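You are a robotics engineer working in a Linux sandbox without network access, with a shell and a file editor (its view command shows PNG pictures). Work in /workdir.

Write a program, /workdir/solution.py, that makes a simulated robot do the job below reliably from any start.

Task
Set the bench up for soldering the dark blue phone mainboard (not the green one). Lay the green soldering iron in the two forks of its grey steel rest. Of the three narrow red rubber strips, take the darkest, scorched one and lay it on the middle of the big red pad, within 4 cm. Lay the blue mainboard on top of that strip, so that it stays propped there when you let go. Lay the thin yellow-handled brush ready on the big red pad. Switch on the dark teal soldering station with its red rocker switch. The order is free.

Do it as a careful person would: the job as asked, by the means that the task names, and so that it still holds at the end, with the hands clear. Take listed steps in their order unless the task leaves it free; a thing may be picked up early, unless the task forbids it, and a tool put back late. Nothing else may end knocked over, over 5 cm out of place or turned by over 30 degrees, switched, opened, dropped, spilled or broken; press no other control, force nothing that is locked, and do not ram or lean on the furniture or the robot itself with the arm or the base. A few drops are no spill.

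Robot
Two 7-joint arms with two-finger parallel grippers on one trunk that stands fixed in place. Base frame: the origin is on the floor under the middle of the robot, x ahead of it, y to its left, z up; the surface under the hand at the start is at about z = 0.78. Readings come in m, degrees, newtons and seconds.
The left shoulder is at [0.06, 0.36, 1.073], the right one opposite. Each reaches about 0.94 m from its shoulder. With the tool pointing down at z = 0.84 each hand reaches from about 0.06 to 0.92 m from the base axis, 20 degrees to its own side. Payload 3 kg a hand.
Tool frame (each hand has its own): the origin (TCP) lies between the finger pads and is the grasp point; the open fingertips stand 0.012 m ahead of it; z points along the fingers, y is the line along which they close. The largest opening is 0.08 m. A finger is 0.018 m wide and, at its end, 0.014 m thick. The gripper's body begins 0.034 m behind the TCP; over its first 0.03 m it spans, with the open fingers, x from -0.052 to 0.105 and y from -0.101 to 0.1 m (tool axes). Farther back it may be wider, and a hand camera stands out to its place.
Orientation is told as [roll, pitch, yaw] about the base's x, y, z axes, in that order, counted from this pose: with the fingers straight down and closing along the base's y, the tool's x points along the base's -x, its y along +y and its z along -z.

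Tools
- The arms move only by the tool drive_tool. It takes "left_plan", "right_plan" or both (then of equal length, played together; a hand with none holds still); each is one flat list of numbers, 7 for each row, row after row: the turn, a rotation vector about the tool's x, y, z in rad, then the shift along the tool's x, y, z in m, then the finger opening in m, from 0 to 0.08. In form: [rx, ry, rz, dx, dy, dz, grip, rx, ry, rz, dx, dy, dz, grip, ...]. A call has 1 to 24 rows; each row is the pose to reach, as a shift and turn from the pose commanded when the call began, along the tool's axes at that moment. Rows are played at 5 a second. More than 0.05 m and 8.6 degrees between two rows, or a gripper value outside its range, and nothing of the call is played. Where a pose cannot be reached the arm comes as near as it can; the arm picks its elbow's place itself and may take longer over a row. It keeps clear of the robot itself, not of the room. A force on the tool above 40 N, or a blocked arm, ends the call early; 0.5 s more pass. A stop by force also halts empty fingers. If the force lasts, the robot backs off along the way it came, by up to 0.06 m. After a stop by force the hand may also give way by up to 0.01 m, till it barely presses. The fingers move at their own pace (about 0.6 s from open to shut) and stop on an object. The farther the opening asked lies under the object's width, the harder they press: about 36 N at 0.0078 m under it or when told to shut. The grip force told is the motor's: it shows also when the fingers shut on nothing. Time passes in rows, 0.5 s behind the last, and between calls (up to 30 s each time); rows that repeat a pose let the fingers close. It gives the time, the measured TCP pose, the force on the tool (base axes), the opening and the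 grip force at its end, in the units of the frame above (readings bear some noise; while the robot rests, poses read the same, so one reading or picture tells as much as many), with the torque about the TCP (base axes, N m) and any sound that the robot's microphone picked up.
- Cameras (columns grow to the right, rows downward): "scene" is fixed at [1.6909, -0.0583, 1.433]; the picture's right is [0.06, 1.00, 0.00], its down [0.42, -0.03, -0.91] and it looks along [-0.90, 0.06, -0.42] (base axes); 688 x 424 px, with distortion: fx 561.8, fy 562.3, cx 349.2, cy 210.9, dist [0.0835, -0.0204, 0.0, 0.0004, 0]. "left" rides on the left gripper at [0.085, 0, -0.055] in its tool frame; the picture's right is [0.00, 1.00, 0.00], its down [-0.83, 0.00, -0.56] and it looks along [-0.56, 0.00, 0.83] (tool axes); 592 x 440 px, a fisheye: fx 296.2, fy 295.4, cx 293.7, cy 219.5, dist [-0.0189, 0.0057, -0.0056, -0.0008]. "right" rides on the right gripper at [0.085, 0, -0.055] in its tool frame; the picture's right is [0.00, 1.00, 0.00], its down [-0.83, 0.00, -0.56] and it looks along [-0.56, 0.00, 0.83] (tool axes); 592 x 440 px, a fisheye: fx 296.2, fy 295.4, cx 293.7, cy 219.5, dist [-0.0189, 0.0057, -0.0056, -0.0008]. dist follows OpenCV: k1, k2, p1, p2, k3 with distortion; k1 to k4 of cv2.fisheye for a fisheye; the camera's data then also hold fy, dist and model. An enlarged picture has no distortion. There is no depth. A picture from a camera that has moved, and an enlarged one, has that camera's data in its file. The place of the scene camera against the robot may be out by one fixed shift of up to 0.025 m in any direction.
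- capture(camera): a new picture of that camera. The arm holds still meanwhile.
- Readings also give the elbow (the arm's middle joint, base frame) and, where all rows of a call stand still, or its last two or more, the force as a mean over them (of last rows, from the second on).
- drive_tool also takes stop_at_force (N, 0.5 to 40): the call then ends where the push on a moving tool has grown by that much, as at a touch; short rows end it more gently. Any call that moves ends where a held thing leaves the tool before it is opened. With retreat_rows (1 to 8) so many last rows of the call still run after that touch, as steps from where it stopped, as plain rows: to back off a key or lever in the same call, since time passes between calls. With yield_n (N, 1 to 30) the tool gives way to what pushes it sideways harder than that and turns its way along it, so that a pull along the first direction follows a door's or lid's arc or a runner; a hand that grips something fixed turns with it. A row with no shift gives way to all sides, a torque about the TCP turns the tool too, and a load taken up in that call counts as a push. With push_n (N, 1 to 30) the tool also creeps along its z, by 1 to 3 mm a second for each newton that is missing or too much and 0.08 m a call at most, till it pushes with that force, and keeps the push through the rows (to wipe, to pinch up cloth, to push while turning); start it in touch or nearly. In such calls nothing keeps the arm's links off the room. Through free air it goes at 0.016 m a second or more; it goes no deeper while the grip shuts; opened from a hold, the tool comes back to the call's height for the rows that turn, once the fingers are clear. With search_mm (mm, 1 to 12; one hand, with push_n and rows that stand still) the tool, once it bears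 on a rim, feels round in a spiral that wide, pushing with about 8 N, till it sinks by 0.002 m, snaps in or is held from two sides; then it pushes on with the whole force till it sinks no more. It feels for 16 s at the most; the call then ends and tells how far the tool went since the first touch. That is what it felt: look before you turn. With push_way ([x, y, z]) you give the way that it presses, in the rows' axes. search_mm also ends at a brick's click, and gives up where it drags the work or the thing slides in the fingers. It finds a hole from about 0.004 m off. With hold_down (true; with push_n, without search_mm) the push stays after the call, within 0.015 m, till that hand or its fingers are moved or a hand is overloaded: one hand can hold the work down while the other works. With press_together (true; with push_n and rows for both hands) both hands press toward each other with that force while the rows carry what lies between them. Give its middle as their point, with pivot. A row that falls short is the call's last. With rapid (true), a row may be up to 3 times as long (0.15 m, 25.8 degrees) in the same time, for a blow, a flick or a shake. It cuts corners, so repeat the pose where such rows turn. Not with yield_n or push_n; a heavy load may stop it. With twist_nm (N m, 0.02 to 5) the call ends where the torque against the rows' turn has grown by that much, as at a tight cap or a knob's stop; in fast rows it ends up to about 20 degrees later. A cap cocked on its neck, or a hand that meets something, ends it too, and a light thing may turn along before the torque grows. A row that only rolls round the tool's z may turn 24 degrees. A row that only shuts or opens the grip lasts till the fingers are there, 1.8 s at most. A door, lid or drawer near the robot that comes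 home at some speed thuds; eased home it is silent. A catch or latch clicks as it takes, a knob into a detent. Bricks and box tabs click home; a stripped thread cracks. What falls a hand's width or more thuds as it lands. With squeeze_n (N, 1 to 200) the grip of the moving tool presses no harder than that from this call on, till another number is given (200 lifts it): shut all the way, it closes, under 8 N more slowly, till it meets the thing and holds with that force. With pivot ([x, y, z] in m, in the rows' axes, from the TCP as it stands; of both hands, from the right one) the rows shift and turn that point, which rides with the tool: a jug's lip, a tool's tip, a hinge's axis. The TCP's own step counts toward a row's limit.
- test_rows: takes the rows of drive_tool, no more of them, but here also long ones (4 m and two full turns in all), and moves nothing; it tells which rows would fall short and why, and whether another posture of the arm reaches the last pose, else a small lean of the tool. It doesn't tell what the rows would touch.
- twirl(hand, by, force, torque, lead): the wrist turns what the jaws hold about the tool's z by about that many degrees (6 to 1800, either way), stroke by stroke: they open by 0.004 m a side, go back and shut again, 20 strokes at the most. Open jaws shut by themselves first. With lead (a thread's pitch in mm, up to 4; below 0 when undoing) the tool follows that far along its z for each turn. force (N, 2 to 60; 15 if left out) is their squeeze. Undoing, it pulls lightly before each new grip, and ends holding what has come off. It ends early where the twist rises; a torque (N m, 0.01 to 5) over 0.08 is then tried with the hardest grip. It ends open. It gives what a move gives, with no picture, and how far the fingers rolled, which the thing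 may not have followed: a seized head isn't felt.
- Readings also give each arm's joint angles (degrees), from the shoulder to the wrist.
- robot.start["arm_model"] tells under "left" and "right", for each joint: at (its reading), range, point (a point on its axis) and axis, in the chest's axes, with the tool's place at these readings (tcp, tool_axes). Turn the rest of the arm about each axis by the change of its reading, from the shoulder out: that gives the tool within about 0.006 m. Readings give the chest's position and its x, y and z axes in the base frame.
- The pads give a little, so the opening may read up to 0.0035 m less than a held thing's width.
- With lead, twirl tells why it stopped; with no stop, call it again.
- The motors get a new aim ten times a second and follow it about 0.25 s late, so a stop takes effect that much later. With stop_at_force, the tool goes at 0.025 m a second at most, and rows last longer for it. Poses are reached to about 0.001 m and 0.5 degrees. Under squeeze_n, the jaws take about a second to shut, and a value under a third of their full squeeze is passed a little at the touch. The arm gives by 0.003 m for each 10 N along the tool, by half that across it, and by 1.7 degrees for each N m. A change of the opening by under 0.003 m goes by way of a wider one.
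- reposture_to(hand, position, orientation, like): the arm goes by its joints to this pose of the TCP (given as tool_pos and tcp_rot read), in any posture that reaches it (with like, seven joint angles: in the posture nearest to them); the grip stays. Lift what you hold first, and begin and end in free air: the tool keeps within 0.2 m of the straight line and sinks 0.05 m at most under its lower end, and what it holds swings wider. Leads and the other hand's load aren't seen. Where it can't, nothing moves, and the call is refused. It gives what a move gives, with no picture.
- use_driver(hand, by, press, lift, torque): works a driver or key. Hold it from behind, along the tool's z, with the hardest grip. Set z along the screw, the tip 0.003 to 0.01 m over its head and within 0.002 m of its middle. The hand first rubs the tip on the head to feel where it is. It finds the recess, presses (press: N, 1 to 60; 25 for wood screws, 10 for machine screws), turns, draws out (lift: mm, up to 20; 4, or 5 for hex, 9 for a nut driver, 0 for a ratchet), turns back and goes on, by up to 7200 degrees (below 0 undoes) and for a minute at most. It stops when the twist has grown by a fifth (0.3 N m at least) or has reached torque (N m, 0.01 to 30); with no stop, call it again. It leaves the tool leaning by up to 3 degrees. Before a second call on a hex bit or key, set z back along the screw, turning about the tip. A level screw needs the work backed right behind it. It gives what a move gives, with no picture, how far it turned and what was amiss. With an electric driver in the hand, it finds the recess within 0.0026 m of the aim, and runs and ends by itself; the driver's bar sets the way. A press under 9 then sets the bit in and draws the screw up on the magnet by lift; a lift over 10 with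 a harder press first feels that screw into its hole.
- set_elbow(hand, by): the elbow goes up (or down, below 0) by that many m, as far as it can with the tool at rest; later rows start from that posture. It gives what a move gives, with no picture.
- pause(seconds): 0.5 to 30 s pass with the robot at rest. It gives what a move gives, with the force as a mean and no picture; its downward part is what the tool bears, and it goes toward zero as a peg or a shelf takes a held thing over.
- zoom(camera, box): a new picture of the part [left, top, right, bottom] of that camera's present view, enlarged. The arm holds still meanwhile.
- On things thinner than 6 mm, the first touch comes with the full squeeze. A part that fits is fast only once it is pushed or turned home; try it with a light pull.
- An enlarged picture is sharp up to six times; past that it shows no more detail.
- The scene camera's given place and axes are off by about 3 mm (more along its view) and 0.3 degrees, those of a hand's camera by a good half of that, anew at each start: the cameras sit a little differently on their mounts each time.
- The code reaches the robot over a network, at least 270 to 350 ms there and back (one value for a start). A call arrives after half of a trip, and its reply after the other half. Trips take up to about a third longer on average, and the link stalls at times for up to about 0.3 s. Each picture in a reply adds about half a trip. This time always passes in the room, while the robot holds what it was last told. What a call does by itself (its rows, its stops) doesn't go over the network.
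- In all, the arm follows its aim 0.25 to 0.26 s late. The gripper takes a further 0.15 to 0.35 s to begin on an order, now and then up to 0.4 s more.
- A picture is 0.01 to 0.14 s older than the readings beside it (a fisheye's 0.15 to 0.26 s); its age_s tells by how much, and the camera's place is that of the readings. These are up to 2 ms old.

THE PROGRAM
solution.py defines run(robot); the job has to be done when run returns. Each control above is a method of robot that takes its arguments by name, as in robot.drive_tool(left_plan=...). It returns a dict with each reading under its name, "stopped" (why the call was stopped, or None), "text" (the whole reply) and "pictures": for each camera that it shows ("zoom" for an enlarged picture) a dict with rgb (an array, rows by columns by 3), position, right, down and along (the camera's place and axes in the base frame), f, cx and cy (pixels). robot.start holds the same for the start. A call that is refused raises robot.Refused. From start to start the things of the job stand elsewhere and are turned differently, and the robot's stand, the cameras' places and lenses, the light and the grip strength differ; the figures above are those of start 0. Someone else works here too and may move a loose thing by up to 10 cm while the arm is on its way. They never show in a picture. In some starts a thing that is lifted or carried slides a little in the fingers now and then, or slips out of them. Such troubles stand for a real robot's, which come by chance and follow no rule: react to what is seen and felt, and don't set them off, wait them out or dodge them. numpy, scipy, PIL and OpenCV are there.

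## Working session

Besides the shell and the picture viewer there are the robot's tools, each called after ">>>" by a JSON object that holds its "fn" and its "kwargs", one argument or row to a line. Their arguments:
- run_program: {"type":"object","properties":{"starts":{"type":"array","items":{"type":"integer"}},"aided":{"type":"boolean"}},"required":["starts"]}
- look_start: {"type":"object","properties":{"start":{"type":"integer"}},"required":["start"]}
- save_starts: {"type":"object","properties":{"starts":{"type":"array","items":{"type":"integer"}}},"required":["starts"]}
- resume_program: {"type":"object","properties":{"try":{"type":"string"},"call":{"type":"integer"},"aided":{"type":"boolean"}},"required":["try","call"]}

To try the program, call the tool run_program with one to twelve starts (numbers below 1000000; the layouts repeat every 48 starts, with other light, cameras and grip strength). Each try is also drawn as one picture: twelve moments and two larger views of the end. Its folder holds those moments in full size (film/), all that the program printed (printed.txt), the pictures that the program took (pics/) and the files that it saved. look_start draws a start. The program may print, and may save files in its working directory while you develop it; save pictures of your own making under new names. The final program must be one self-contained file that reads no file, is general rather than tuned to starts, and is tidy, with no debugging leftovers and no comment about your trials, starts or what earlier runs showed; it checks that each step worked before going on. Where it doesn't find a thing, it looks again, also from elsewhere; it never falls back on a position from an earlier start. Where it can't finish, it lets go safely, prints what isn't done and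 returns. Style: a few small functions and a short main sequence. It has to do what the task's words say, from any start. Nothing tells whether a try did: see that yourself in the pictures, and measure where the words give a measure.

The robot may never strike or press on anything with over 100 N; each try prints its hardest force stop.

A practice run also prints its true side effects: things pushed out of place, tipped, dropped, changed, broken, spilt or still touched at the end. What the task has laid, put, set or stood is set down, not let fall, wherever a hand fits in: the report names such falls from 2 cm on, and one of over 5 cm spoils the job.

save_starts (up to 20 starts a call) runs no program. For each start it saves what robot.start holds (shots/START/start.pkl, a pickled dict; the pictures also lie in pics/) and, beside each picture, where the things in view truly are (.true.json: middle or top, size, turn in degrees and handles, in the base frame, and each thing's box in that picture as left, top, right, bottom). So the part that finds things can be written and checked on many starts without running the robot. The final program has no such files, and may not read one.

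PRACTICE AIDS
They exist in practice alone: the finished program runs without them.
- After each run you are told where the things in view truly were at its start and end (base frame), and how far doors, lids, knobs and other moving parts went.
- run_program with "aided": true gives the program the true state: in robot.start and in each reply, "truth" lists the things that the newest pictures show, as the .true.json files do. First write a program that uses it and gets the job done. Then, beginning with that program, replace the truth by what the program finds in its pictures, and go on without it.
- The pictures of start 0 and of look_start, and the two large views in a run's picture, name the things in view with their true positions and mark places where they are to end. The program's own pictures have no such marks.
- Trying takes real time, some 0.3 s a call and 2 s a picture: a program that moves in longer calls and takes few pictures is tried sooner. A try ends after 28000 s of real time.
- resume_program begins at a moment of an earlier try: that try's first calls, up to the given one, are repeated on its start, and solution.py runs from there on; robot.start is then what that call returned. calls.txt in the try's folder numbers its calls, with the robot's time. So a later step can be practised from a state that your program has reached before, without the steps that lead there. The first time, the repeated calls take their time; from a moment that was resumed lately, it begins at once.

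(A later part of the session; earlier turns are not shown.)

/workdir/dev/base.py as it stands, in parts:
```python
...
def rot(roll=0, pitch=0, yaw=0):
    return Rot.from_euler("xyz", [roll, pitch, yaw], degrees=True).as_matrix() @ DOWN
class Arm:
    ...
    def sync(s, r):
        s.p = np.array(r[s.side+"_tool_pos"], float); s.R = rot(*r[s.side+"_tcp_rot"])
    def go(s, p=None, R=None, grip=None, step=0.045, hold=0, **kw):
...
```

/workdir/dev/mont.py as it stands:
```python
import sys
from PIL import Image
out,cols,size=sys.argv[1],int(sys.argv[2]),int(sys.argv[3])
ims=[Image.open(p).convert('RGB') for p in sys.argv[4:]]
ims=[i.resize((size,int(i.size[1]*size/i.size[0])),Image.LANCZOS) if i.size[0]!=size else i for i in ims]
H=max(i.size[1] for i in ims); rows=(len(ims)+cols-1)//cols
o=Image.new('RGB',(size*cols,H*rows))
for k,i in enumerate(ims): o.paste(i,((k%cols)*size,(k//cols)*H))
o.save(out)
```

View /workdir/runs/003_start0/film.png

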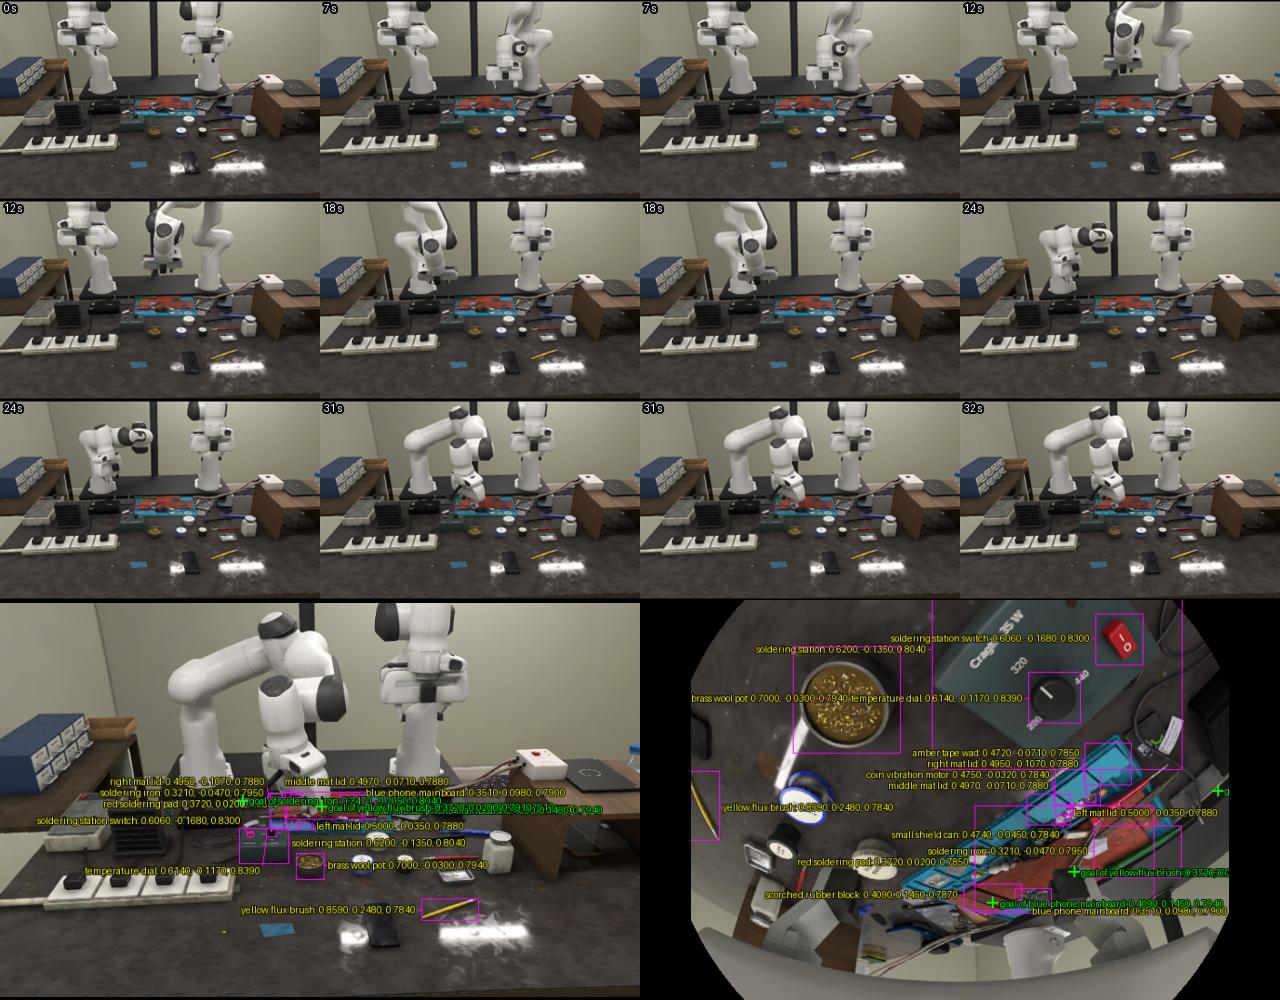

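```bash
cd /workdir; cat dev/base.py > solution.py; cat >> solution.py <<'E'
CAM=np.array([0.085,0,-0.055]); AL=np.array([-0.56,0,0.83])
def short(r):
    return {k:v for k,v in r.items() if k not in('pictures','truth','text','chest position','chest axes') and not k.startswith(OTHER)}
def run(robot):
    global OTHER
    L, Rr = Arm(robot,'left'), Arm(robot,'right')
    # right camera looks horizontally at left fingers
    Rr.go([0.55,-0.13,1.08], rot(0,-56,90))
    for yaw,g in((0,0.03),(90,0.03),(90,0.0)):
        L.go([0.55,0.02,0.97], rot(0,0,yaw), grip=g, hold=3)
        robot.zoom(camera='right', box=[294-60,220-60,294+60,220+60])
    robot.capture(camera='right')
    L.go([0.5,0.25,1.05],rot(),grip=0.08)
    Rr.go([0.45,-0.2,1.0],rot(),grip=0)
    OTHER='left'
    d=Rr.R.T@(np.array([0.2,-0.25,0.92])-Rr.p)
    print(robot.test_rows(right_plan=[0,0,0,*map(float,d),0.0])['text'])
    r=Rr.go([0.2,-0.25,0.92]); print(short(r)); print(r['text'][:300])
    r=robot.drive_tool(right_plan=[0,0,0,0,0,0,0]*3); print(short(r))
    Rr.sync(r)
    Rr.go([0.36,-0.2,0.95],rot())
    r=Rr.go([0.36,0.04,0.82],rot(),hold=3); print(short(r))
    r=Rr.go([0.36,0.04,0.79],step=0.005,stop_at_force=3); print(short(r)); print(r['text'][:300])
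    r=robot.drive_tool(right_plan=[0,0,0,0,0,0,0]*3); print(short(r))
    r=robot.drive_tool(right_plan=[0,0,0,0,0,-0.01,0]*4); print(short(r))
E
```

```text
(no output)
```

>>> {"fn": "run_program", "kwargs": {
  "starts": [0],
  "aided": true
}}

```text
start 0: the program ran to its end; ended at 37 s after 18 calls; force stops 0; side effects: none; picture: runs/004_start0/film.png
truly, at the start (base frame, m): soldering iron middle [0.321, -0.047, 0.795], turned -101.0 degrees; iron rest top [0.347, -0.205, 0.804], turned -90.0 degrees; scorched rubber block middle [0.409, 0.145, 0.787], turned 0.0 degrees; red soldering pad middle [0.372, 0.02, 0.785], turned -92.0 degrees; blue phone mainboard middle [0.351, 0.098, 0.79], turned 22.0 degrees; yellow flux brush middle [0.859, 0.248, 0.784], turned 112.0 degrees; soldering station switch middle [0.606, -0.168, 0.83], turned to -12.0 degrees (shut -12.0, open 12.0); flux jar lid middle [0.6, 0.14, 0.801], turned -90.0 degrees; fan rotor middle [0.585, -0.43, 0.847], turned to -0.0 degrees (shut 0.0, open 360.0); flux jar middle [0.6, 0.14, 0.791], turned -90.0 degrees; board brush middle [0.591, 0.289, 0.786], turned -82.0 degrees; tan supply lead middle [0.415, 0.328, 0.845]; broken display piece middle [0.498, 0.225, 0.781], turned 0.0 degrees; camera bracket middle [0.506, 0.151, 0.784], turned -92.0 degrees; solder mask jar lid middle [0.71, 0.185, 0.805], turned -90.0 degrees; black jack adapter middle [0.492, 0.264, 0.783], turned -98.0 degrees
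truly, at the end (base frame, m): soldering iron middle [0.321, -0.047, 0.795], turned -101.0 degrees; iron rest top [0.347, -0.205, 0.804], turned -90.0 degrees; scorched rubber block middle [0.409, 0.145, 0.787], turned 0.0 degrees; red soldering pad middle [0.372, 0.02, 0.785], turned -92.0 degrees; blue phone mainboard middle [0.351, 0.098, 0.79], turned 22.0 degrees; yellow flux brush middle [0.859, 0.248, 0.784], turned 112.0 degrees; soldering station switch middle [0.606, -0.168, 0.83], turned to -12.0 degrees (shut -12.0, open 12.0); key flex strip middle [0.408, 0.003, 0.788], turned -42.0 degrees; silicone work mat middle [0.414, 0.034, 0.784], turned -92.0 degrees; tin heat shield middle [0.392, -0.027, 0.788], turned -90.0 degrees; tweezers arm middle [0.411, -0.027, 0.793], turned to -0.0 degrees (shut 0.0, open 5.0); curved tweezers middle [0.413, -0.018, 0.792], turned -55.0 degrees; tiny screw middle [0.388, -0.054, 0.789], turned -100.0 degrees; earpiece speaker middle [0.457, 0.056, 0.789], turned -66.0 degrees; small lithium cell middle [0.441, -0.031, 0.79], turned -140.0 degrees; white earbud middle [0.47, 0.069, 0.791], turned -102.0 degrees
truly, parts that move: soldering station switch turns from -12 (shut) to 12 (open) degrees: -12 at the start, -12 to -12 on the way, -12 at the end; fan rotor turns from 0 (shut) to 360 (open) degrees: -0 at the start, -0 to -0 on the way, -0 at the end; temperature dial turns from 0 (shut) to 240 (open) degrees: 120 at the start, 120 to 120 on the way, 120 at the end; right mat lid turns from 0 (shut) to 130 (open) degrees: -0 at the start, -0 to -0 on the way, -0 at the end; middle mat lid turns from 0 (shut) to 130 (open) degrees: -0 at the start, -0 to -0 on the way, -0 at the end; left mat lid turns from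 0 (shut) to 130 (open) degrees: -0 at the start, -0 to -0 on the way, -0 at the end; curing box lid turns from 0 (shut) to 100 (open) degrees: -0 at the start, -0 to -0 on the way, -0 at the end; tweezers arm turns from 0 (shut) to 5 (open) degrees: -0 at the start, -0 to -0 on the way, -0 at the end
os': [0.3604, 0.0407, 0.8177], 'right_tcp_rot': [0.0, 0.1, 0.0], 'right_force': [-0.5, -1.2, 1.0], 'right_mean force': [-0.11, 0.48, -0.48], 'right_moment': [0.02, 0.02, -0.01], 'right_width': 0.0, 'right_grip_force': 25.2, 'right_joint angles': [-47.0, -81.2, 99.3, 129.8, 89.1, 77.3, 4.2], 'right_elbow': [-0.0949, -0.0755, 1.1074], "right joints allow a turn about the tool's z of": [110.0, -210.0]}
stopped stopped in row 5 (right hand): the force on the tool changed by as much as was asked; the commanded pose now lies on the row's line, as far along as the tool got
{'stopped': "stopped in row 5 (right hand): the force on the tool changed by as much as was asked; the commanded pose now lies on the row's line, as far along as the tool got", 'time': 33.3, 'right_tool_pos': [0.3586, 0.0411, 0.8002], 'right_tcp_rot': [0.0, 0.1, -0.1], 'right_force': [0.1, -0.5, 1.7], 'right_moment': [0.05, -0.04, -0.03], 'right_width': 0.0, 'right_grip_force': 25.5, 'right_joint angles': [-47.4, -81.5, 101.6, 129.3, 90.7, 75.8, 4.1], 'right_elbow': [-0.0922, -0.0742, 1.1037], "right joints allow a turn about the tool's z of": [110.0, -210.0], 'stopped in row 5 (right hand)': "the force on the tool changed by as much as was asked; the commanded pose now lies on the row's line, as far along as the tool got"}
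time: 33.3
left_tool_pos: [0.4986, 0.2503, 1.0491]
left_tcp_rot: [0.1, -0.1, 0.2]
left_force: [-0.1, 0.2, -0.3]
left_moment: [0.04, 0.03, -0.04]
left_width: 0.0797
left_grip_force: 0.1
left_joint angles: [50.3, -18.2, -34.7, 138.3, -12.4, 57.4, 23.9]
left_elbow: [0.0746, 0.4172, 1.3939]
right_tool_p
{'stopped': None, 'time': 34.9, 'right_tool_pos': [0.3576, 0.0412, 0.8002], 'right_tcp_rot': [0.0, 0.1, 0.0], 'right_force': [-0.4, 0.2, 0.2], 'right_mean force': [-0.06, 0.09, 0.01], 'right_moment': [-0.01, 0.0, -0.02], 'right_width': 0.0, 'right_grip_force': 25.7, 'right_joint angles': [-47.2, -81.5, 101.6, 129.4, 90.7, 75.7, 4.2], 'right_elbow': [-0.0973, -0.0749, 1.1067], "right joints allow a turn about the tool's z of": [110.0, -210.0]}
{'stopped': None, 'time': 36.6, 'right_tool_pos': [0.3578, 0.0405, 0.8089], 'right_tcp_rot': [0.0, 0.1, 0.0], 'right_force': [0.0, 0.0, -0.4], 'right_mean force': [0.22, -0.03, 0.05], 'right_moment': [0.01, -0.01, 0.0], 'right_width': 0.0, 'right_grip_force': 25.7, 'right_joint angles': [-46.9, -80.9, 100.6, 129.8, 89.7, 76.2, 4.2], 'right_elbow': [-0.0951, -0.0737, 1.109], "right joints allow a turn about the tool's z of": [110.0, -210.0]}
```

```bash
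cd /workdir; head -c 3300 runs/004_start0/printed.txt; f=(runs/004_start0/pics/*zoom.png); python3 dev/mont.py pics/a.png 3 592 ${f[@]}; cat runs/004_start0/pics/*zoom.json | sed 's/}/}\n/g'
```

```text
right hand would fall short: row 1 (row 1: joint 2, 4 at its end (1 is at the shoulder); short by 0.074 m and 0.0 degrees; no clear posture reaches the last pose from here; it does with the tool turned by [15.0, 0.0, 0.0] degrees about the base axes)
{'stopped': None, 'time': 25.2, 'right_tool_pos': [0.2684, -0.2363, 0.9443], 'right_tcp_rot': [0.0, 0.0, 0.1], 'right_force': [-0.4, 0.0, -0.4], 'right_moment': [0.01, 0.01, 0.0], 'right_width': 0.0, 'right_grip_force': 25.4, 'right_joint angles': [-25.9, -98.5, 69.9, 173.8, 70.8, 100.6, -20.1], 'right_elbow': [-0.1873, -0.1508, 1.0569], 'right hand out of reach, approached as far as the arm can': 'row 5 (row 5: joint 2, 4 at its end (1 is at the shoulder); short by 0.027 m and 0.0 degrees)', "right joints allow a turn about the tool's z of": [130.0, -190.0]}
time: 25.2
left_tool_pos: [0.4985, 0.2504, 1.0492]
left_tcp_rot: [0.1, -0.1, 0.2]
left_force: [0.4, -0.8, -0.3]
left_moment: [0.01, -0.01, 0.0]
left_width: 0.0797
left_grip_force: 0.1
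left_joint angles: [50.3, -18.2, -34.7, 138.3, -12.4, 57.4, 23.9]
left_elbow: [0.0746, 0.4172, 1.3939]
right_tool_po
{'stopped': None, 'time': 26.7, 'right_tool_pos': [0.2683, -0.2362, 0.9444], 'right_tcp_rot': [0.0, 0.0, 0.1], 'right_force': [-0.2, 0.5, 0.8], 'right_mean force': [0.09, 0.25, 0.02], 'right_moment': [-0.03, -0.01, -0.01], 'right_width': 0.0, 'right_grip_force': 25.7, 'right_joint angles': [-25.9, -98.4, 69.8, 173.8, 70.8, 100.6, -20.0], 'right_elbow': [-0.1873, -0.1508, 1.0569], "right joints allow a turn about the tool's z of": [130.0, -190.0]}
{'stopped': None, 'time': 31.2, 'right_tool_pos': [0.3604, 0.0407, 0.8177], 'right_tcp_rot': [0.0, 0.1, 0.0], 'right_force': [-0.5, -1.2, 1.0], 'right_mean force': [-0.11, 0.48, -0.48], 'right_moment': [0.02, 0.02, -0.01], 'right_width': 0.0, 'right_grip_force': 25.2, 'right_joint angles': [-47.0, -81.2, 99.3, 129.8, 89.1, 77.3, 4.2], 'right_elbow': [-0.0949, -0.0755, 1.1074], "right joints allow a turn about the tool's z of": [110.0, -210.0]}
stopped stopped in row 5 (right hand): the force on the tool changed by as much as was asked; the commanded pose now lies on the row's line, as far along as the tool got
{'stopped': "stopped in row 5 (right hand): the force on the tool changed by as much as was asked; the commanded pose now lies on the row's line, as far along as the tool got", 'time': 33.3, 'right_tool_pos': [0.3586, 0.0411, 0.8002], 'right_tcp_rot': [0.0, 0.1, -0.1], 'right_force': [0.1, -0.5, 1.7], 'right_moment': [0.05, -0.04, -0.03], 'right_width': 0.0, 'right_grip_force': 25.5, 'right_joint angles': [-47.4, -81.5, 101.6, 129.3, 90.7, 75.8, 4.1], 'right_elbow': [-0.0922, -0.0742, 1.1037], "right joints allow a turn about the tool's z of": [110.0, -210.0], 'stopped in row 5 (right hand)': "the force on the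 tool changed by as much as was asked; the commanded pose now lies on the row's line, as far along as the tool got"}
time: 33.3
left_tool_pos: [0.4986, 0.2503, 1.0491]
left_tcp_rot: [0.1, -0.1, 0.2]
left_force: [-0.1, 0.2, -0.3]
left_moment: [0.04, 0.03, -0.04]
left_width: 0.0797
left_grip_force: 0.1
left_joint angles: [50.3, -18.2, -34.7, 138.3, -12.4, 57.4, 23.9]
left_elbow: [0.0746, 0.4172, 1.3939]
right_tool_p
{'stopped': None, 'time': 34.9, 'right_tool_pos': [0.3576, 0.0412, 0.8002], 'r{"position": [0.5504, -0.2228, 1.0415], "right": [-1.0, 0.0016, 0.0012], "down": [0.0012, -0.0021, 1.0], "along": [0.0016, 1.0, 0.0021], "f": 1415.7, "cx": 294.5, "cy": 293.3, "age_s": 0.254}
{"position": [0.5504, -0.2229, 1.0415], "right": [-1.0, 0.0018, 0.0011], "down": [0.0011, -0.0021, 1.0], "along": [0.0018, 1.0, 0.0021], "f": 1415.7, "cx": 294.5, "cy": 293.3, "age_s": 0.229}
{"position": [0.5504, -0.2229, 1.0415], "right": [-1.0, 0.0018, 0.0012], "down": [0.0012, -0.0021, 1.0], "along": [0.0018, 1.0, 0.0021], "f": 1415.7, "cx": 294.5, "cy": 293.3, "age_s": 0.235}
```

View /workdir/pics/a.png

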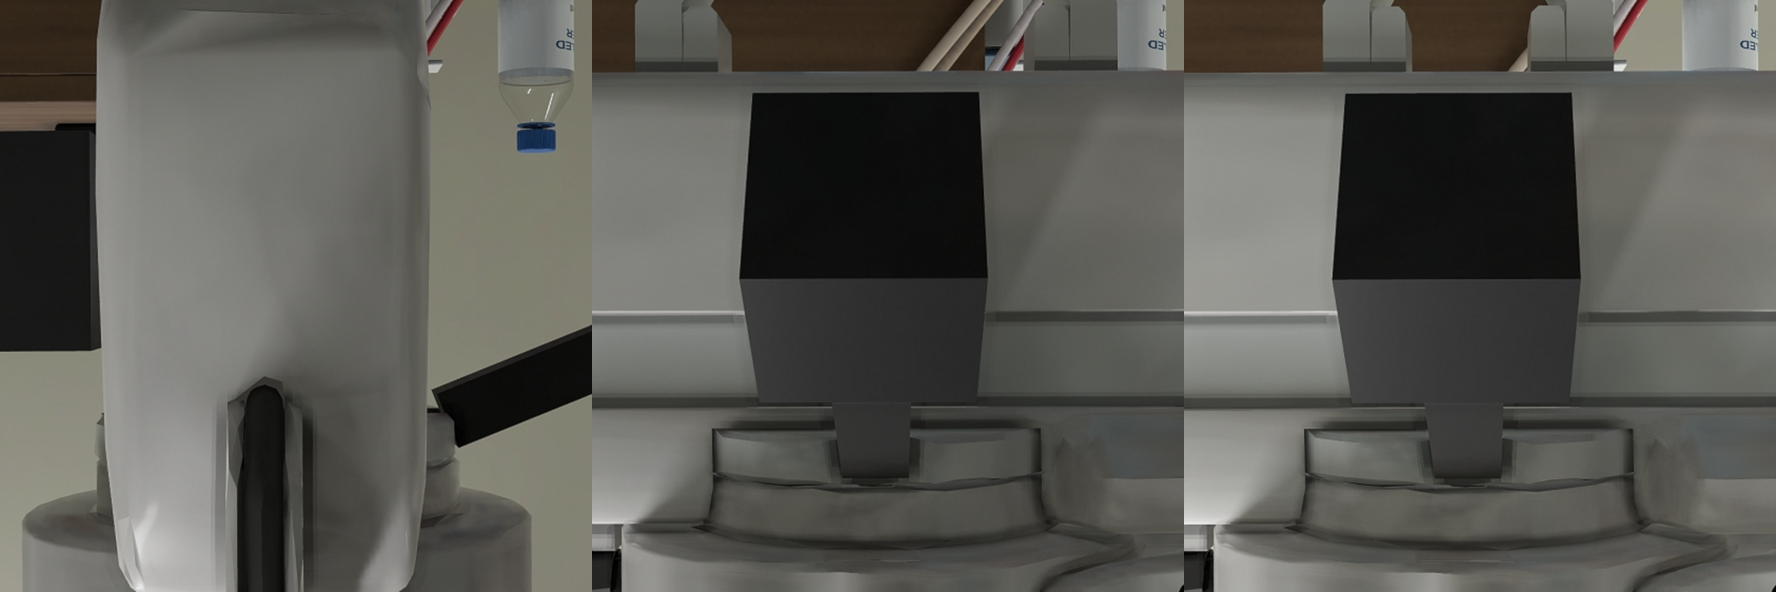

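```bash
cd /workdir; cat dev/base.py > solution.py; cat >> solution.py <<'E'
def sh(r,s):
    print(r['time'],r['stopped'] and r['stopped'][:60],*[r.get(s+'_'+k) for k in('tool_pos','tcp_rot','mean force','width','joint angles')],[ (k,v) for k,v in r.items() if 'reach' in k])
def run(robot):
    L, Rr = Arm(robot,'left'), Arm(robot,'right')
    Rr.go([0.55,-0.15,1.08], rot(0,-56,90))
    for yaw,g in((0,0.03),(90,0.02),(45,0.03)):
        L.go([0.55,0.0,1.035], rot(0,0,yaw), grip=g, hold=3)
        robot.zoom(camera='right', box=[294-40,220-40,294+40,220+40])
    L.go([0.5,0.25,1.05],rot(),grip=0.08)
    Rr.go([0.45,-0.3,1.05],rot(),grip=0)
    for p,y in (([0.32,-0.08,0.9],80),([0.32,-0.08,0.84],80),([0.347,-0.205,0.86],90),([0.297,-0.205,0.84],90),([0.297,-0.255,0.84],90),([0.27,-0.08,0.83],80),([0.45,-0.2,0.95],0),([0.32,-0.08,0.9],-100),([0.32,-0.08,0.84],-100),([0.347,-0.205,0.86],-90),([0.297,-0.205,0.84],-90),([0.297,-0.255,0.84],-90),([0.27,-0.08,0.83],-100)):
        print(p,y)
        r=Rr.go(p,rot(0,0,y)); sh(r,'right')
        if any('reach' in k for k in r): Rr.sync(r)
        r=Rr.go(hold=2); sh(r,'right')
E
```

```text
(no output)
```

>>> {"fn": "run_program", "kwargs": {
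  "starts": [0],
  "aided": true
}}

```text
start 0: the program ran to its end; ended at 65 s after 35 calls; force stops 0; side effects: none; picture: runs/005_start0/film.png
truly, at the start (base frame, m): soldering iron middle [0.321, -0.047, 0.795], turned -101.0 degrees; iron rest top [0.347, -0.205, 0.804], turned -90.0 degrees; scorched rubber block middle [0.409, 0.145, 0.787], turned 0.0 degrees; red soldering pad middle [0.372, 0.02, 0.785], turned -92.0 degrees; blue phone mainboard middle [0.351, 0.098, 0.79], turned 22.0 degrees; yellow flux brush middle [0.859, 0.248, 0.784], turned 112.0 degrees; soldering station switch middle [0.606, -0.168, 0.83], turned to -12.0 degrees (shut -12.0, open 12.0); flux jar lid middle [0.6, 0.14, 0.801], turned -90.0 degrees; fan rotor middle [0.585, -0.43, 0.847], turned to -0.0 degrees (shut 0.0, open 360.0); flux jar middle [0.6, 0.14, 0.791], turned -90.0 degrees; board brush middle [0.591, 0.289, 0.786], turned -82.0 degrees; tan supply lead middle [0.415, 0.328, 0.845]; broken display piece middle [0.498, 0.225, 0.781], turned 0.0 degrees; camera bracket middle [0.506, 0.151, 0.784], turned -92.0 degrees; solder mask jar lid middle [0.71, 0.185, 0.805], turned -90.0 degrees; black jack adapter middle [0.492, 0.264, 0.783], turned -98.0 degrees
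truly, at the end (base frame, m): soldering iron middle [0.321, -0.047, 0.795], turned -101.0 degrees; iron rest top [0.347, -0.205, 0.804], turned -90.0 degrees; scorched rubber block middle [0.409, 0.145, 0.787], turned 0.0 degrees; red soldering pad middle [0.372, 0.02, 0.785], turned -92.0 degrees; blue phone mainboard middle [0.351, 0.098, 0.79], turned 22.0 degrees; yellow flux brush middle [0.859, 0.248, 0.784], turned 112.0 degrees; soldering station switch middle [0.606, -0.168, 0.83], turned to -12.0 degrees (shut -12.0, open 12.0); tiny screw middle [0.372, -0.08, 0.789], turned -10.0 degrees; tiny screw middle [0.388, -0.054, 0.789], turned -100.0 degrees; wide rubber offcut middle [0.39, -0.104, 0.785], turned 0.0 degrees; tin heat shield middle [0.392, -0.027, 0.788], turned -90.0 degrees; flat file middle [0.412, -0.102, 0.789], turned -83.0 degrees; iron rest middle [0.347, -0.205, 0.8], turned 0.0 degrees; tweezers arm middle [0.411, -0.027, 0.793], turned to -0.0 degrees (shut 0.0, open 5.0); glue crumb middle [0.416, -0.042, 0.789], turned -90.0 degrees; curved tweezers middle [0.413, -0.018, 0.792], turned -55.0 degrees
truly, parts that move: soldering station switch turns from -12 (shut) to 12 (open) degrees: -12 at the start, -12 to -12 on the way, -12 at the end; fan rotor turns from 0 (shut) to 360 (open) degrees: -0 at the start, -0 to -0 on the way, -0 at the end; temperature dial turns from 0 (shut) to 240 (open) degrees: 120 at the start, 120 to 120 on the way, 120 at the end; right mat lid turns from 0 (shut) to 130 (open) degrees: -0 at the start, -0 to -0 on the way, -0 at the end; middle mat lid turns from 0 (shut) to 130 (open) degrees: -0 at the start, -0 to -0 on the way, -0 at the end; left mat lid turns from 0 (shut) to 130 (open) degrees: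 -0 at the start, -0 to -0 on the way, -0 at the end; charger switch turns from -12 (shut) to 12 (open) degrees: -12 at the start, -12 to -12 on the way, -12 at the end; curing box lid turns from 0 (shut) to 100 (open) degrees: -0 at the start, -0 to -0 on the way, -0 at the end
0.2933, -0.2051, 0.8392] [0.0, 0.0, 90.1] [0.02, 0.19, -0.13] 0.0 [-15.6, -18.4, 65.7, 173.7, 51.1, 21.7, -90.1] []
[0.297, -0.255, 0.84] 90
35.4 None [0.2956, -0.2543, 0.8378] [0.1, -0.1, 90.1] None 0.0 [-33.6, -49.1, 86.7, 173.7, 81.5, 49.8, -115.6] []
37.0 None [0.2961, -0.254, 0.8386] [0.0, 0.0, 90.1] [-0.18, 0.18, -0.08] 0.0 [-33.6, -49.0, 86.4, 173.7, 81.1, 49.8, -115.5] []
[0.27, -0.08, 0.83] 80
38.7 None [0.2675, -0.0785, 0.8268] [-0.2, 0.1, 79.9] None 0.0 [-27.3, -51.5, 98.5, 157.4, 80.1, 51.6, -78.2] []
40.2 None [0.2676, -0.0786, 0.827] [-0.1, -0.2, 80.0] [-0.06, 0.04, 0.06] 0.0 [-27.3, -51.3, 98.4, 157.5, 80.3, 51.5, -78.6] []
[0.45, -0.2, 0.95] 0
43.3 None [0.4491, -0.2004, 0.9497] [0.0, 0.1, -0.4] None 0.0 [-58.7, -57.8, 79.3, 145.1, 62.4, 69.8, -21.5] []
44.8 None [0.4491, -0.2003, 0.9495] [0.0, 0.0, -0.2] [-0.18, -0.08, 0.15] 0.0 [-58.6, -57.9, 79.3, 145.2, 62.5, 69.7, -21.7] []
[0.32, -0.08, 0.9] -100
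48.3 None [0.3189, -0.0794, 0.9003] [0.1, -0.2, -100.2] None 0.0 [-32.1, -76.2, 84.6, 152.0, 78.5, 80.3, 96.4] []
49.9 None [0.319, -0.0795, 0.9004] [0.0, -0.2, -99.9] [-0.03, 0.21, -0.06] 0.0 [-32.1, -76.1, 84.6, 152.0, 78.5, 80.3, 96.1] []
[0.32, -0.08, 0.84] -100
51.5 None [0.3182, -0.0803, 0.8422] [0.0, -0.2, -99.9] None 0.0 [-34.4, -76.3, 94.8, 151.9, 87.5, 75.7, 94.5] []
53.0 None [0.3184, -0.0803, 0.8423] [0.0, -0.2, -99.9] [0.12, -0.15, -0.39] 0.0 [-34.4, -76.3, 94.8, 151.9, 87.5, 75.7, 94.5] []
[0.347, -0.205, 0.86] -90
54.4 None [0.3451, -0.2088, 0.8605] [0.0, 0.4, -89.9] None 0.0 [-42.6, -75.6, 89.8, 162.5, 85.7, 76.5, 65.2] []
56.0 None [0.3462, -0.2089, 0.8604] [0.0, 0.1, -90.0] [-0.2, 0.05, -0.03] 0.0 [-42.7, -75.7, 89.9, 162.4, 85.5, 76.4, 65.4] []
[0.297, -0.205, 0.84] -90
57.2 None [0.2968, -0.2082, 0.8417] [0.2, 0.1, -90.1] None 0.0 [-30.2, -75.0, 93.1, 169.5, 90.5, 74.6, 70.7] []
58.9 None [0.2969, -0.2082, 0.8417] [0.0, 0.1, -90.0] [-0.03, 0.08, 0.2] 0.0 [-30.3, -75.0, 93.1, 169.4, 90.3, 74.7, 70.6] []
[0.297, -0.255, 0.84] -90
60.1 None [0.2971, -0.2576, 0.8402] [0.0, 0.2, -90.0] None 0.0 [-34.2, -74.9, 93.2, 173.5, 91.6, 74.7, 62.4] []
61.6 None [0.2972, -0.2571, 0.8402] [0.0, 0.1, -90.0] [-0.11, 0.02, 0.04] 0.0 [-34.2, -74.9, 93.2, 173.5, 91.5, 74.7, 62.6] []
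[0.27, -0.08, 0.83] -100
63.5 None [0.2737, -0.0807, 0.8286] [0.1, -0.1, -100.0] None 0.0 [-25.1, -74.9, 97.0, 156.7, 90.1, 73.4, 99.1] []
65.0 None [0.2737, -0.0808, 0.8286] [0.1, 0.0, -99.9] [0.04, -0.2, 0.37] 0.0 [-25.1, -74.9, 97.0, 156.7, 90.2, 73.3, 99.0] []
```

```bash
cd /workdir; head -n 10 runs/005_start0/printed.txt; f=(runs/005_start0/pics/*zoom.png); python3 dev/mont.py pics/a.png 3 592 ${f[@]}; cat runs/005_start0/pics/*zoom.json | sed 's/}/}\n/g'
```

```text
[0.32, -0.08, 0.9] 80
23.5 None [0.3173, -0.0822, 0.9016] [-0.1, 0.0, 80.0] None 0.0 [21.9, -11.2, 27.3, 159.6, 9.9, 30.7, -39.8] []
25.0 None [0.3176, -0.082, 0.9015] [0.0, 0.0, 80.0] [0.1, -0.11, 0.0] 0.0 [21.9, -11.1, 27.2, 159.6, 10.0, 30.6, -39.9] []
[0.32, -0.08, 0.84] 80
26.3 None [0.3182, -0.0803, 0.8426] [0.0, 0.1, 80.0] None 0.0 [18.5, 1.7, 28.2, 159.6, -2.7, 18.9, -30.7] []
27.8 None [0.3181, -0.0804, 0.8427] [0.0, 0.0, 80.0] [0.14, -0.06, -0.14] 0.0 [18.5, 1.7, 28.2, 159.7, -2.4, 18.8, -30.9] []
[0.347, -0.205, 0.86] 90
29.3 None [0.3437, -0.2025, 0.8612] [0.1, -0.3, 90.2] None 0.0 [14.6, -10.7, 17.0, 169.7, 9.8, 20.7, -68.0] []
30.8 None [0.3434, -0.2024, 0.8612] [0.0, 0.0, 90.1] [-0.23, -0.09, 0.28] 0.0 [14.3, -10.7, 17.4, 169.7, 9.2, 20.8, -67.3] []
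[0.297, -0.205, 0.84] 90
{"position": [0.5507, -0.2432, 1.0416], "right": [-1.0, 0.0012, -0.0014], "down": [-0.0014, -0.0012, 1.0], "along": [0.0012, 1.0, 0.0012], "f": 2158.1, "cx": 293.4, "cy": 291.9, "age_s": 0.254}
{"position": [0.5508, -0.243, 1.0416], "right": [-1.0, 0.0013, -0.0014], "down": [-0.0014, -0.0012, 1.0], "along": [0.0013, 1.0, 0.0012], "f": 2158.1, "cx": 293.4, "cy": 291.9, "age_s": 0.238}
{"position": [0.5508, -0.243, 1.0416], "right": [-1.0, 0.0013, -0.0014], "down": [-0.0014, -0.0012, 1.0], "along": [0.0013, 1.0, 0.0012], "f": 2158.1, "cx": 293.4, "cy": 291.9, "age_s": 0.235}
```

View /workdir/pics/a.png

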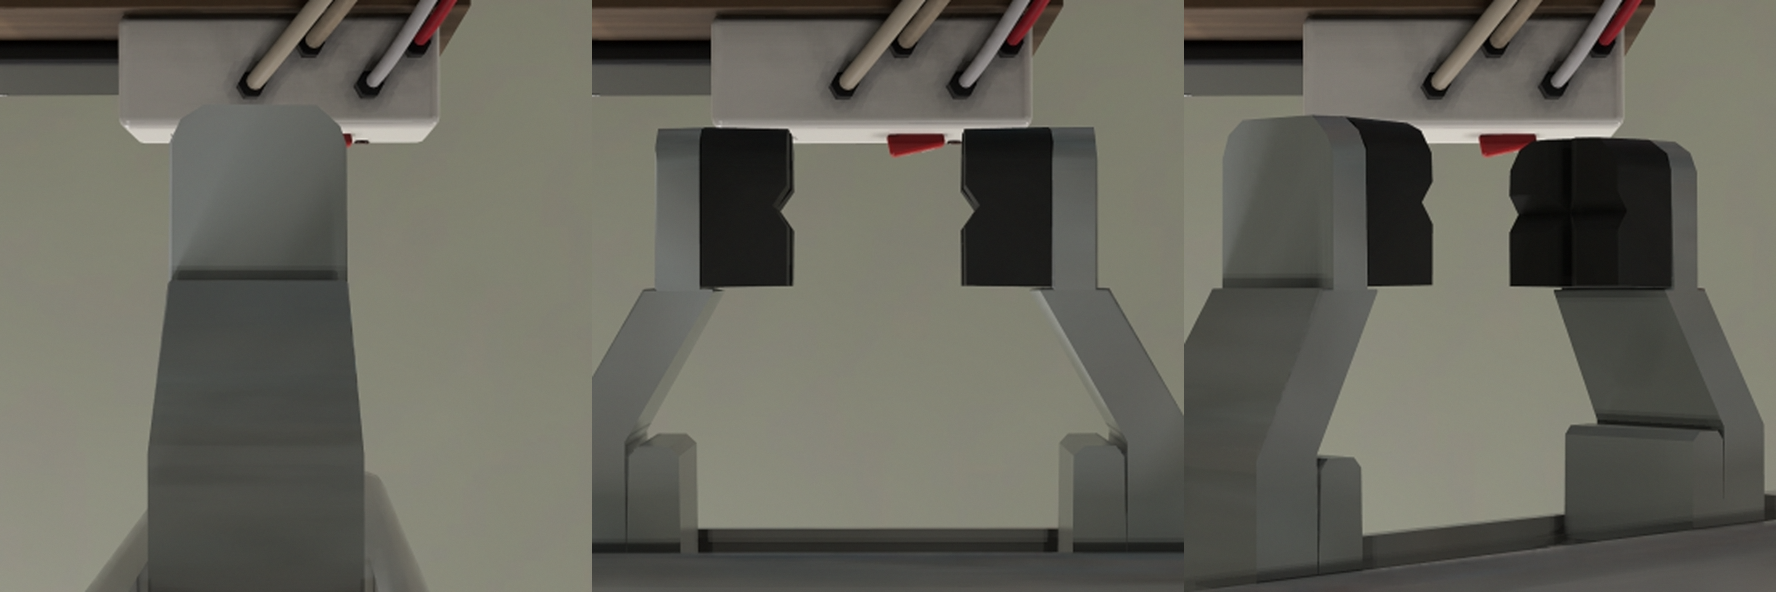

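```bash
cd /workdir
cat > dev/base.py <<'E'
import numpy as np, cv2, pickle
from scipy.spatial.transform import Rotation as Rot
DOWN = np.diag([-1.0, 1.0, -1.0])
CAM=np.array([0.085,0,-0.055]); AL=np.array([-0.56,0,0.83])
def rot(roll=0, pitch=0, yaw=0):
    return Rot.from_euler("xyz", [roll, pitch, yaw], degrees=True).as_matrix() @ DOWN
def unit(a): return np.array([np.cos(np.radians(a)),np.sin(np.radians(a)),0])
class Arm:
    def __init__(s, robot, side):
        s.robot, s.side = robot, side
        s.sync(robot.start); s.grip = min(0.08, robot.start[side+"_width"])
    def sync(s, r):
        s.last=r
        s.p = np.array(r[s.side+"_tool_pos"], float); s.R = rot(*r[s.side+"_tcp_rot"]); s.w=r[s.side+"_width"]
    def rows(s,rows,**kw):
        r = s.robot.drive_tool(**{s.side+"_plan": [float(v) for row in rows for v in row]}, **kw)
        s.sync(r)
        s.short=[v for k,v in r.items() if 'out of reach' in k]
        print(f"{r['time']:6.1f}",*[r.get(s.side+'_'+k) for k in('tool_pos','tcp_rot','force','width','grip_force')],r['stopped'] and r['stopped'][:90] or '',s.short or '',[(k,v) for k,v in r.items() if 'sound' in k or 'heard' in k] or '')
        return r
    def go(s, p=None, R=None, grip=None, step=0.04, hold=0, **kw):
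        p = s.p if p is None else np.array(p, float); R = s.R if R is None else R
        if grip is not None: s.grip = grip
        while True:
            d = s.R.T @ (p - s.p); w = Rot.from_matrix(s.R.T @ R).as_rotvec()
            n = max(1, int(np.ceil(max(np.linalg.norm(d)/step, np.degrees(np.linalg.norm(w))/8))))
            m = min(n, 24-hold)
            rows = [[*(w*k/n), *(d*k/n), s.grip] for k in range(1, m+1)]
            rows += [rows[-1]]*hold
            r=s.rows(rows,**kw)
            if r["stopped"] or s.short or m==n: return r
    def exact(s,p,R=None,**kw):
        R = s.R if R is None else R
        s.go(p,R,hold=1,**kw)
        if np.linalg.norm(s.p-p)>0.0007: s.go(p,R,hold=1)
    def jaws(s,g,n=5,**kw):
        s.grip=g; return s.rows([[0,0,0,0,0,0,g]]*n,**kw)
    def up(s,h,**kw): return s.go(s.p+[0,0,h],**kw)
    def touch(s,z,f=3,step=0.003): return s.go([*s.p[:2],z],step=step,stop_at_force=f)
def truth(robot,side='left',show=()):
    r=robot.capture(camera=side); T={t['name']:t for t in r['truth']}
    for n in show:
        t=T.get(n); print('   ',n,t and (t.get('centre'),t.get('yaw'),t.get('tilt'),t.get('foot_top_z'),t.get('now')))
    return T
E
cat dev/base.py > solution.py; cat >> solution.py <<'E'
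IRON,STRIP,BOARD,BRUSH,PAD,SW='soldering iron','scorched rubber block','blue phone mainboard','yellow flux brush','red soldering pad','soldering station switch'
def run(robot):
    L, Rr = Arm(robot,'left'), Arm(robot,'right')
    T={t['name']:t for t in robot.start['truth']}
    Rr.go([0.5,-0.5,1.15],rot())
    pad=np.array(T[PAD]['centre'])
    # iron
    t=T[IRON]; c=np.array(t['centre'])+unit(t['yaw'])*0.012
    L.go([*c[:2],0.9],rot(0,0,t['yaw']),grip=0.035)
    L.exact([*c[:2],0.825],rot(0,0,t['yaw'])); truth(robot)
    L.touch(0.801); L.jaws(0); truth(robot,show=[IRON])
    L.go([*L.p[:2],0.85],step=0.015); truth(robot,show=[IRON])
    rest=np.array(T['iron rest']['top'])
    L.exact([*rest[:2],0.85],rot(0,0,-90),step=0.02); truth(robot,show=[IRON]); robot.capture(camera='scene')
    L.touch(0.81); truth(robot,show=[IRON])
    L.jaws(0.03); L.up(0.08); truth(robot,show=[IRON])
    # board aside
    t=T[BOARD]; c=np.array(t['centre']); yaw=(t['yaw']+90)%180-90
    L.go([*c[:2],0.88],rot(0,0,yaw),grip=0.06)
    L.exact([*c[:2],0.815],rot(0,0,yaw)); L.touch(0.795,f=2); truth(robot,show=[BOARD])
    L.jaws(0,n=8,squeeze_n=15); truth(robot,show=[BOARD])
    L.up(0.025,step=0.01); truth(robot,show=[BOARD])
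    L.exact([pad[0]-0.043,pad[1]-0.06,0.825],rot(0,0,-90),step=0.02); truth(robot,show=[BOARD])
    L.touch(0.795,f=2); L.jaws(0.058); L.up(0.05);truth(robot,show=[BOARD])
    # strip push
    c=np.array(T[STRIP]['centre'])
    L.go([c[0]+0.07,c[1],0.86],rot(0,0,-90),grip=0)
    L.exact([c[0]+0.07,c[1],0.815],rot(0,0,-90)); L.touch(0.8005,f=2);truth(robot,show=[STRIP])
    L.go(L.p+[-0.05,0,0],step=0.005,stop_at_force=8); L.up(0.05); T=truth(robot,show=[STRIP,'long rubber block',PAD])
    c=np.array(T[STRIP]['centre'])+[-0.012,0,0]
    L.go([*c[:2],0.86],rot(0,0,T[STRIP]['yaw']),grip=0.038)
    L.exact([*c[:2],0.815]); L.touch(0.795,f=2); truth(robot)
    L.jaws(0,n=8,squeeze_n=200); truth(robot,show=[STRIP])
    L.up(0.025,step=0.01); truth(robot,show=[STRIP,'long rubber block',PAD])
E
```

```text
(no output)
```

>>> {"fn": "run_program", "kwargs": {
  "starts": [0],
  "aided": true
}}

```text
start 0: the program ran to its end; ended at 87 s after 52 calls; force stops 0; side effects: strip burnt is still touched; picture: runs/006_start0/film.png
truly, at the start (base frame, m): soldering iron middle [0.321, -0.047, 0.795], turned -101.0 degrees; iron rest top [0.347, -0.205, 0.804], turned -90.0 degrees; scorched rubber block middle [0.409, 0.145, 0.787], turned 0.0 degrees; red soldering pad middle [0.372, 0.02, 0.785], turned -92.0 degrees; blue phone mainboard middle [0.351, 0.098, 0.79], turned 22.0 degrees; yellow flux brush middle [0.859, 0.248, 0.784], turned 112.0 degrees; soldering station switch middle [0.606, -0.168, 0.83], turned to -12.0 degrees (shut -12.0, open 12.0); flux jar lid middle [0.6, 0.14, 0.801], turned -90.0 degrees; fan rotor middle [0.585, -0.43, 0.847], turned to -0.0 degrees (shut 0.0, open 360.0); flux jar middle [0.6, 0.14, 0.791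], turned -90.0 degrees; board brush middle [0.591, 0.289, 0.786], turned -82.0 degrees; tan supply lead middle [0.415, 0.328, 0.845]; broken display piece middle [0.498, 0.225, 0.781], turned 0.0 degrees; camera bracket middle [0.506, 0.151, 0.784], turned -92.0 degrees; solder mask jar lid middle [0.71, 0.185, 0.805], turned -90.0 degrees; black jack adapter middle [0.492, 0.264, 0.783], turned -98.0 degrees
truly, at the end (base frame, m): soldering iron middle [0.347, -0.193, 0.811], turned -90.0 degrees; iron rest top [0.347, -0.205, 0.804], turned -90.0 degrees; scorched rubber block middle [0.365, 0.144, 0.812], turned 0.0 degrees; red soldering pad middle [0.372, 0.018, 0.785], turned -92.0 degrees; blue phone mainboard middle [0.33, -0.04, 0.79], turned -90.0 degrees; yellow flux brush middle [0.859, 0.248, 0.784], turned 112.0 degrees; soldering station switch middle [0.606, -0.168, 0.83], turned to -12.0 degrees (shut -12.0, open 12.0); charging board middle [0.353, 0.214, 0.781], turned -28.0 degrees; long rubber block middle [0.417, 0.175, 0.787], turned 0.0 degrees; loudspeaker module middle [0.396, 0.246, 0.785], turned -28.0 degrees; copper heat spreader middle [0.388, 0.257, 0.78], turned -12.0 degrees; silicone work mat middle [0.414, 0.034, 0.784], turned -92.0 degrees; earbud cell middle [0.475, 0.104, 0.785], turned -101.0 degrees; taped sensor middle [0.475, 0.092, 0.785], turned -94.0 degrees; phone back cover middle [0.398, 0.269, 0.784], turned -121.0 degrees; white ear tip middle [0.482, 0.102, 0.789], turned -87.0 degrees
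truly, parts that move: soldering station switch turns from -12 (shut) to 12 (open) degrees: -12 at the start, -12 to -12 on the way, -12 at the end; fan rotor turns from 0 (shut) to 360 (open) degrees: -0 at the start, -0 to -0 on the way, -0 at the end; tweezers arm turns from 0 (shut) to 5 (open) degrees: -0 at the start, -0 to -0 on the way, -0 at the end; curing box lid turns from 0 (shut) to 100 (open) degrees: -0 at the start, -0 to -0 on the way, -0 at the end
2, 0.0984, 0.8266] [0.1, 0.0, 22.0] [0.8, 0.1, 0.9] 0.0421 13.6   
    blue phone mainboard ([0.35, 0.098, 0.816], 22.0, 0, [0.814, 0.818], None)
  50.7 [0.329, -0.041, 0.8238] [-0.2, -0.3, -89.8] [-0.7, 0.5, 0.2] 0.0421 13.8   
  52.1 [0.3289, -0.04, 0.8251] [0.4, 0.2, -90.3] [0.1, -0.5, -0.6] 0.0421 13.3   
    blue phone mainboard ([0.33, -0.038, 0.815], -90.0, 0, [0.813, 0.817], None)
  55.8 [0.3291, -0.0396, 0.8003] [0.4, 0.2, -90.3] [-0.7, -0.8, -0.1] 0.0421 13.4 stopped in row 11 (left hand): the force on the tool changed by as much as was asked; the   
  58.1 [0.329, -0.0396, 0.8007] [0.4, 0.2, -90.3] [0.0, -0.3, 1.5] 0.0583 0.0   
  59.5 [0.3277, -0.0391, 0.8522] [0.3, 0.1, -90.3] [0.2, 0.3, -1.2] 0.0583 0.1   
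    blue phone mainboard ([0.33, -0.038, 0.79], -90.0, 0, [0.788, 0.792], None)
  62.1 [0.4811, 0.1417, 0.8595] [-0.2, 0.0, -90.0] [0.6, -0.1, 0.1] 0.0301 0.1   
  63.6 [0.4788, 0.1461, 0.8143] [-0.1, 0.4, -90.0] [0.6, -0.1, 0.2] 0.0002 19.6   
  65.0 [0.4793, 0.145, 0.8147] [0.3, -0.1, -90.0] [0.0, 0.1, 0.7] 0.0002 19.6   
  66.9 [0.4786, 0.1464, 0.8009] [0.3, -0.1, -90.0] [-0.5, 0.8, 0.1] 0.0002 19.6   
    scorched rubber block ([0.409, 0.145, 0.787], 0.0, 0, [0.783, 0.791], None)
  70.4 [0.4277, 0.1463, 0.8009] [0.4, -0.1, -90.0] [0.9, 0.2, -0.1] 0.0002 19.0   
  71.7 [0.4286, 0.1467, 0.8502] [0.3, -0.1, -89.9] [0.5, -0.2, -0.3] 0.0002 20.0   
    scorched rubber block ([0.364, 0.145, 0.787], -1.0, 0, [0.783, 0.791], None)
    long rubber block ([0.417, 0.175, 0.787], 0.0, 0, [0.783, 0.79], None)
    red soldering pad ([0.372, 0.02, 0.785], -92.0, 0, [0.783, 0.788], None)
  75.6 [0.3528, 0.1466, 0.8614] [-0.1, 0.0, -1.0] [-0.4, 0.1, -0.4] 0.038 0.0   
  77.1 [0.3534, 0.1438, 0.8136] [0.0, 0.0, -1.3] [-0.9, 0.1, 0.2] 0.038 0.0   
  78.4 [0.3513, 0.146, 0.8148] [0.0, 0.0, -0.8] [0.5, -0.2, 0.4] 0.038 0.1   
  80.8 [0.3484, 0.145, 0.8003] [-0.1, 0.0, -0.8] [0.3, -0.6, 1.1] 0.038 0.0 stopped in row 7 (left hand): the force on the tool changed by as much as was asked; the c  
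  84.5 [0.3486, 0.1451, 0.8003] [0.0, 0.0, -0.8] [0.1, 0.1, 0.8] 0.0251 36.2   
    scorched rubber block ([0.364, 0.145, 0.787], 0.0, 1, [0.783, 0.791], None)
  86.6 [0.3501, 0.145, 0.8249] [-0.1, 0.0, -0.8] [0.7, -0.2, 0.2] 0.0251 36.1   
    scorched rubber block ([0.365, 0.144, 0.812], 0.0, 1, [0.808, 0.816], None)
    long rubber block ([0.417, 0.175, 0.787], 0.0, 0, [0.783, 0.79], None)
    red soldering pad ([0.372, 0.018, 0.785], -92.0, 0, [0.783, 0.788], None)
```

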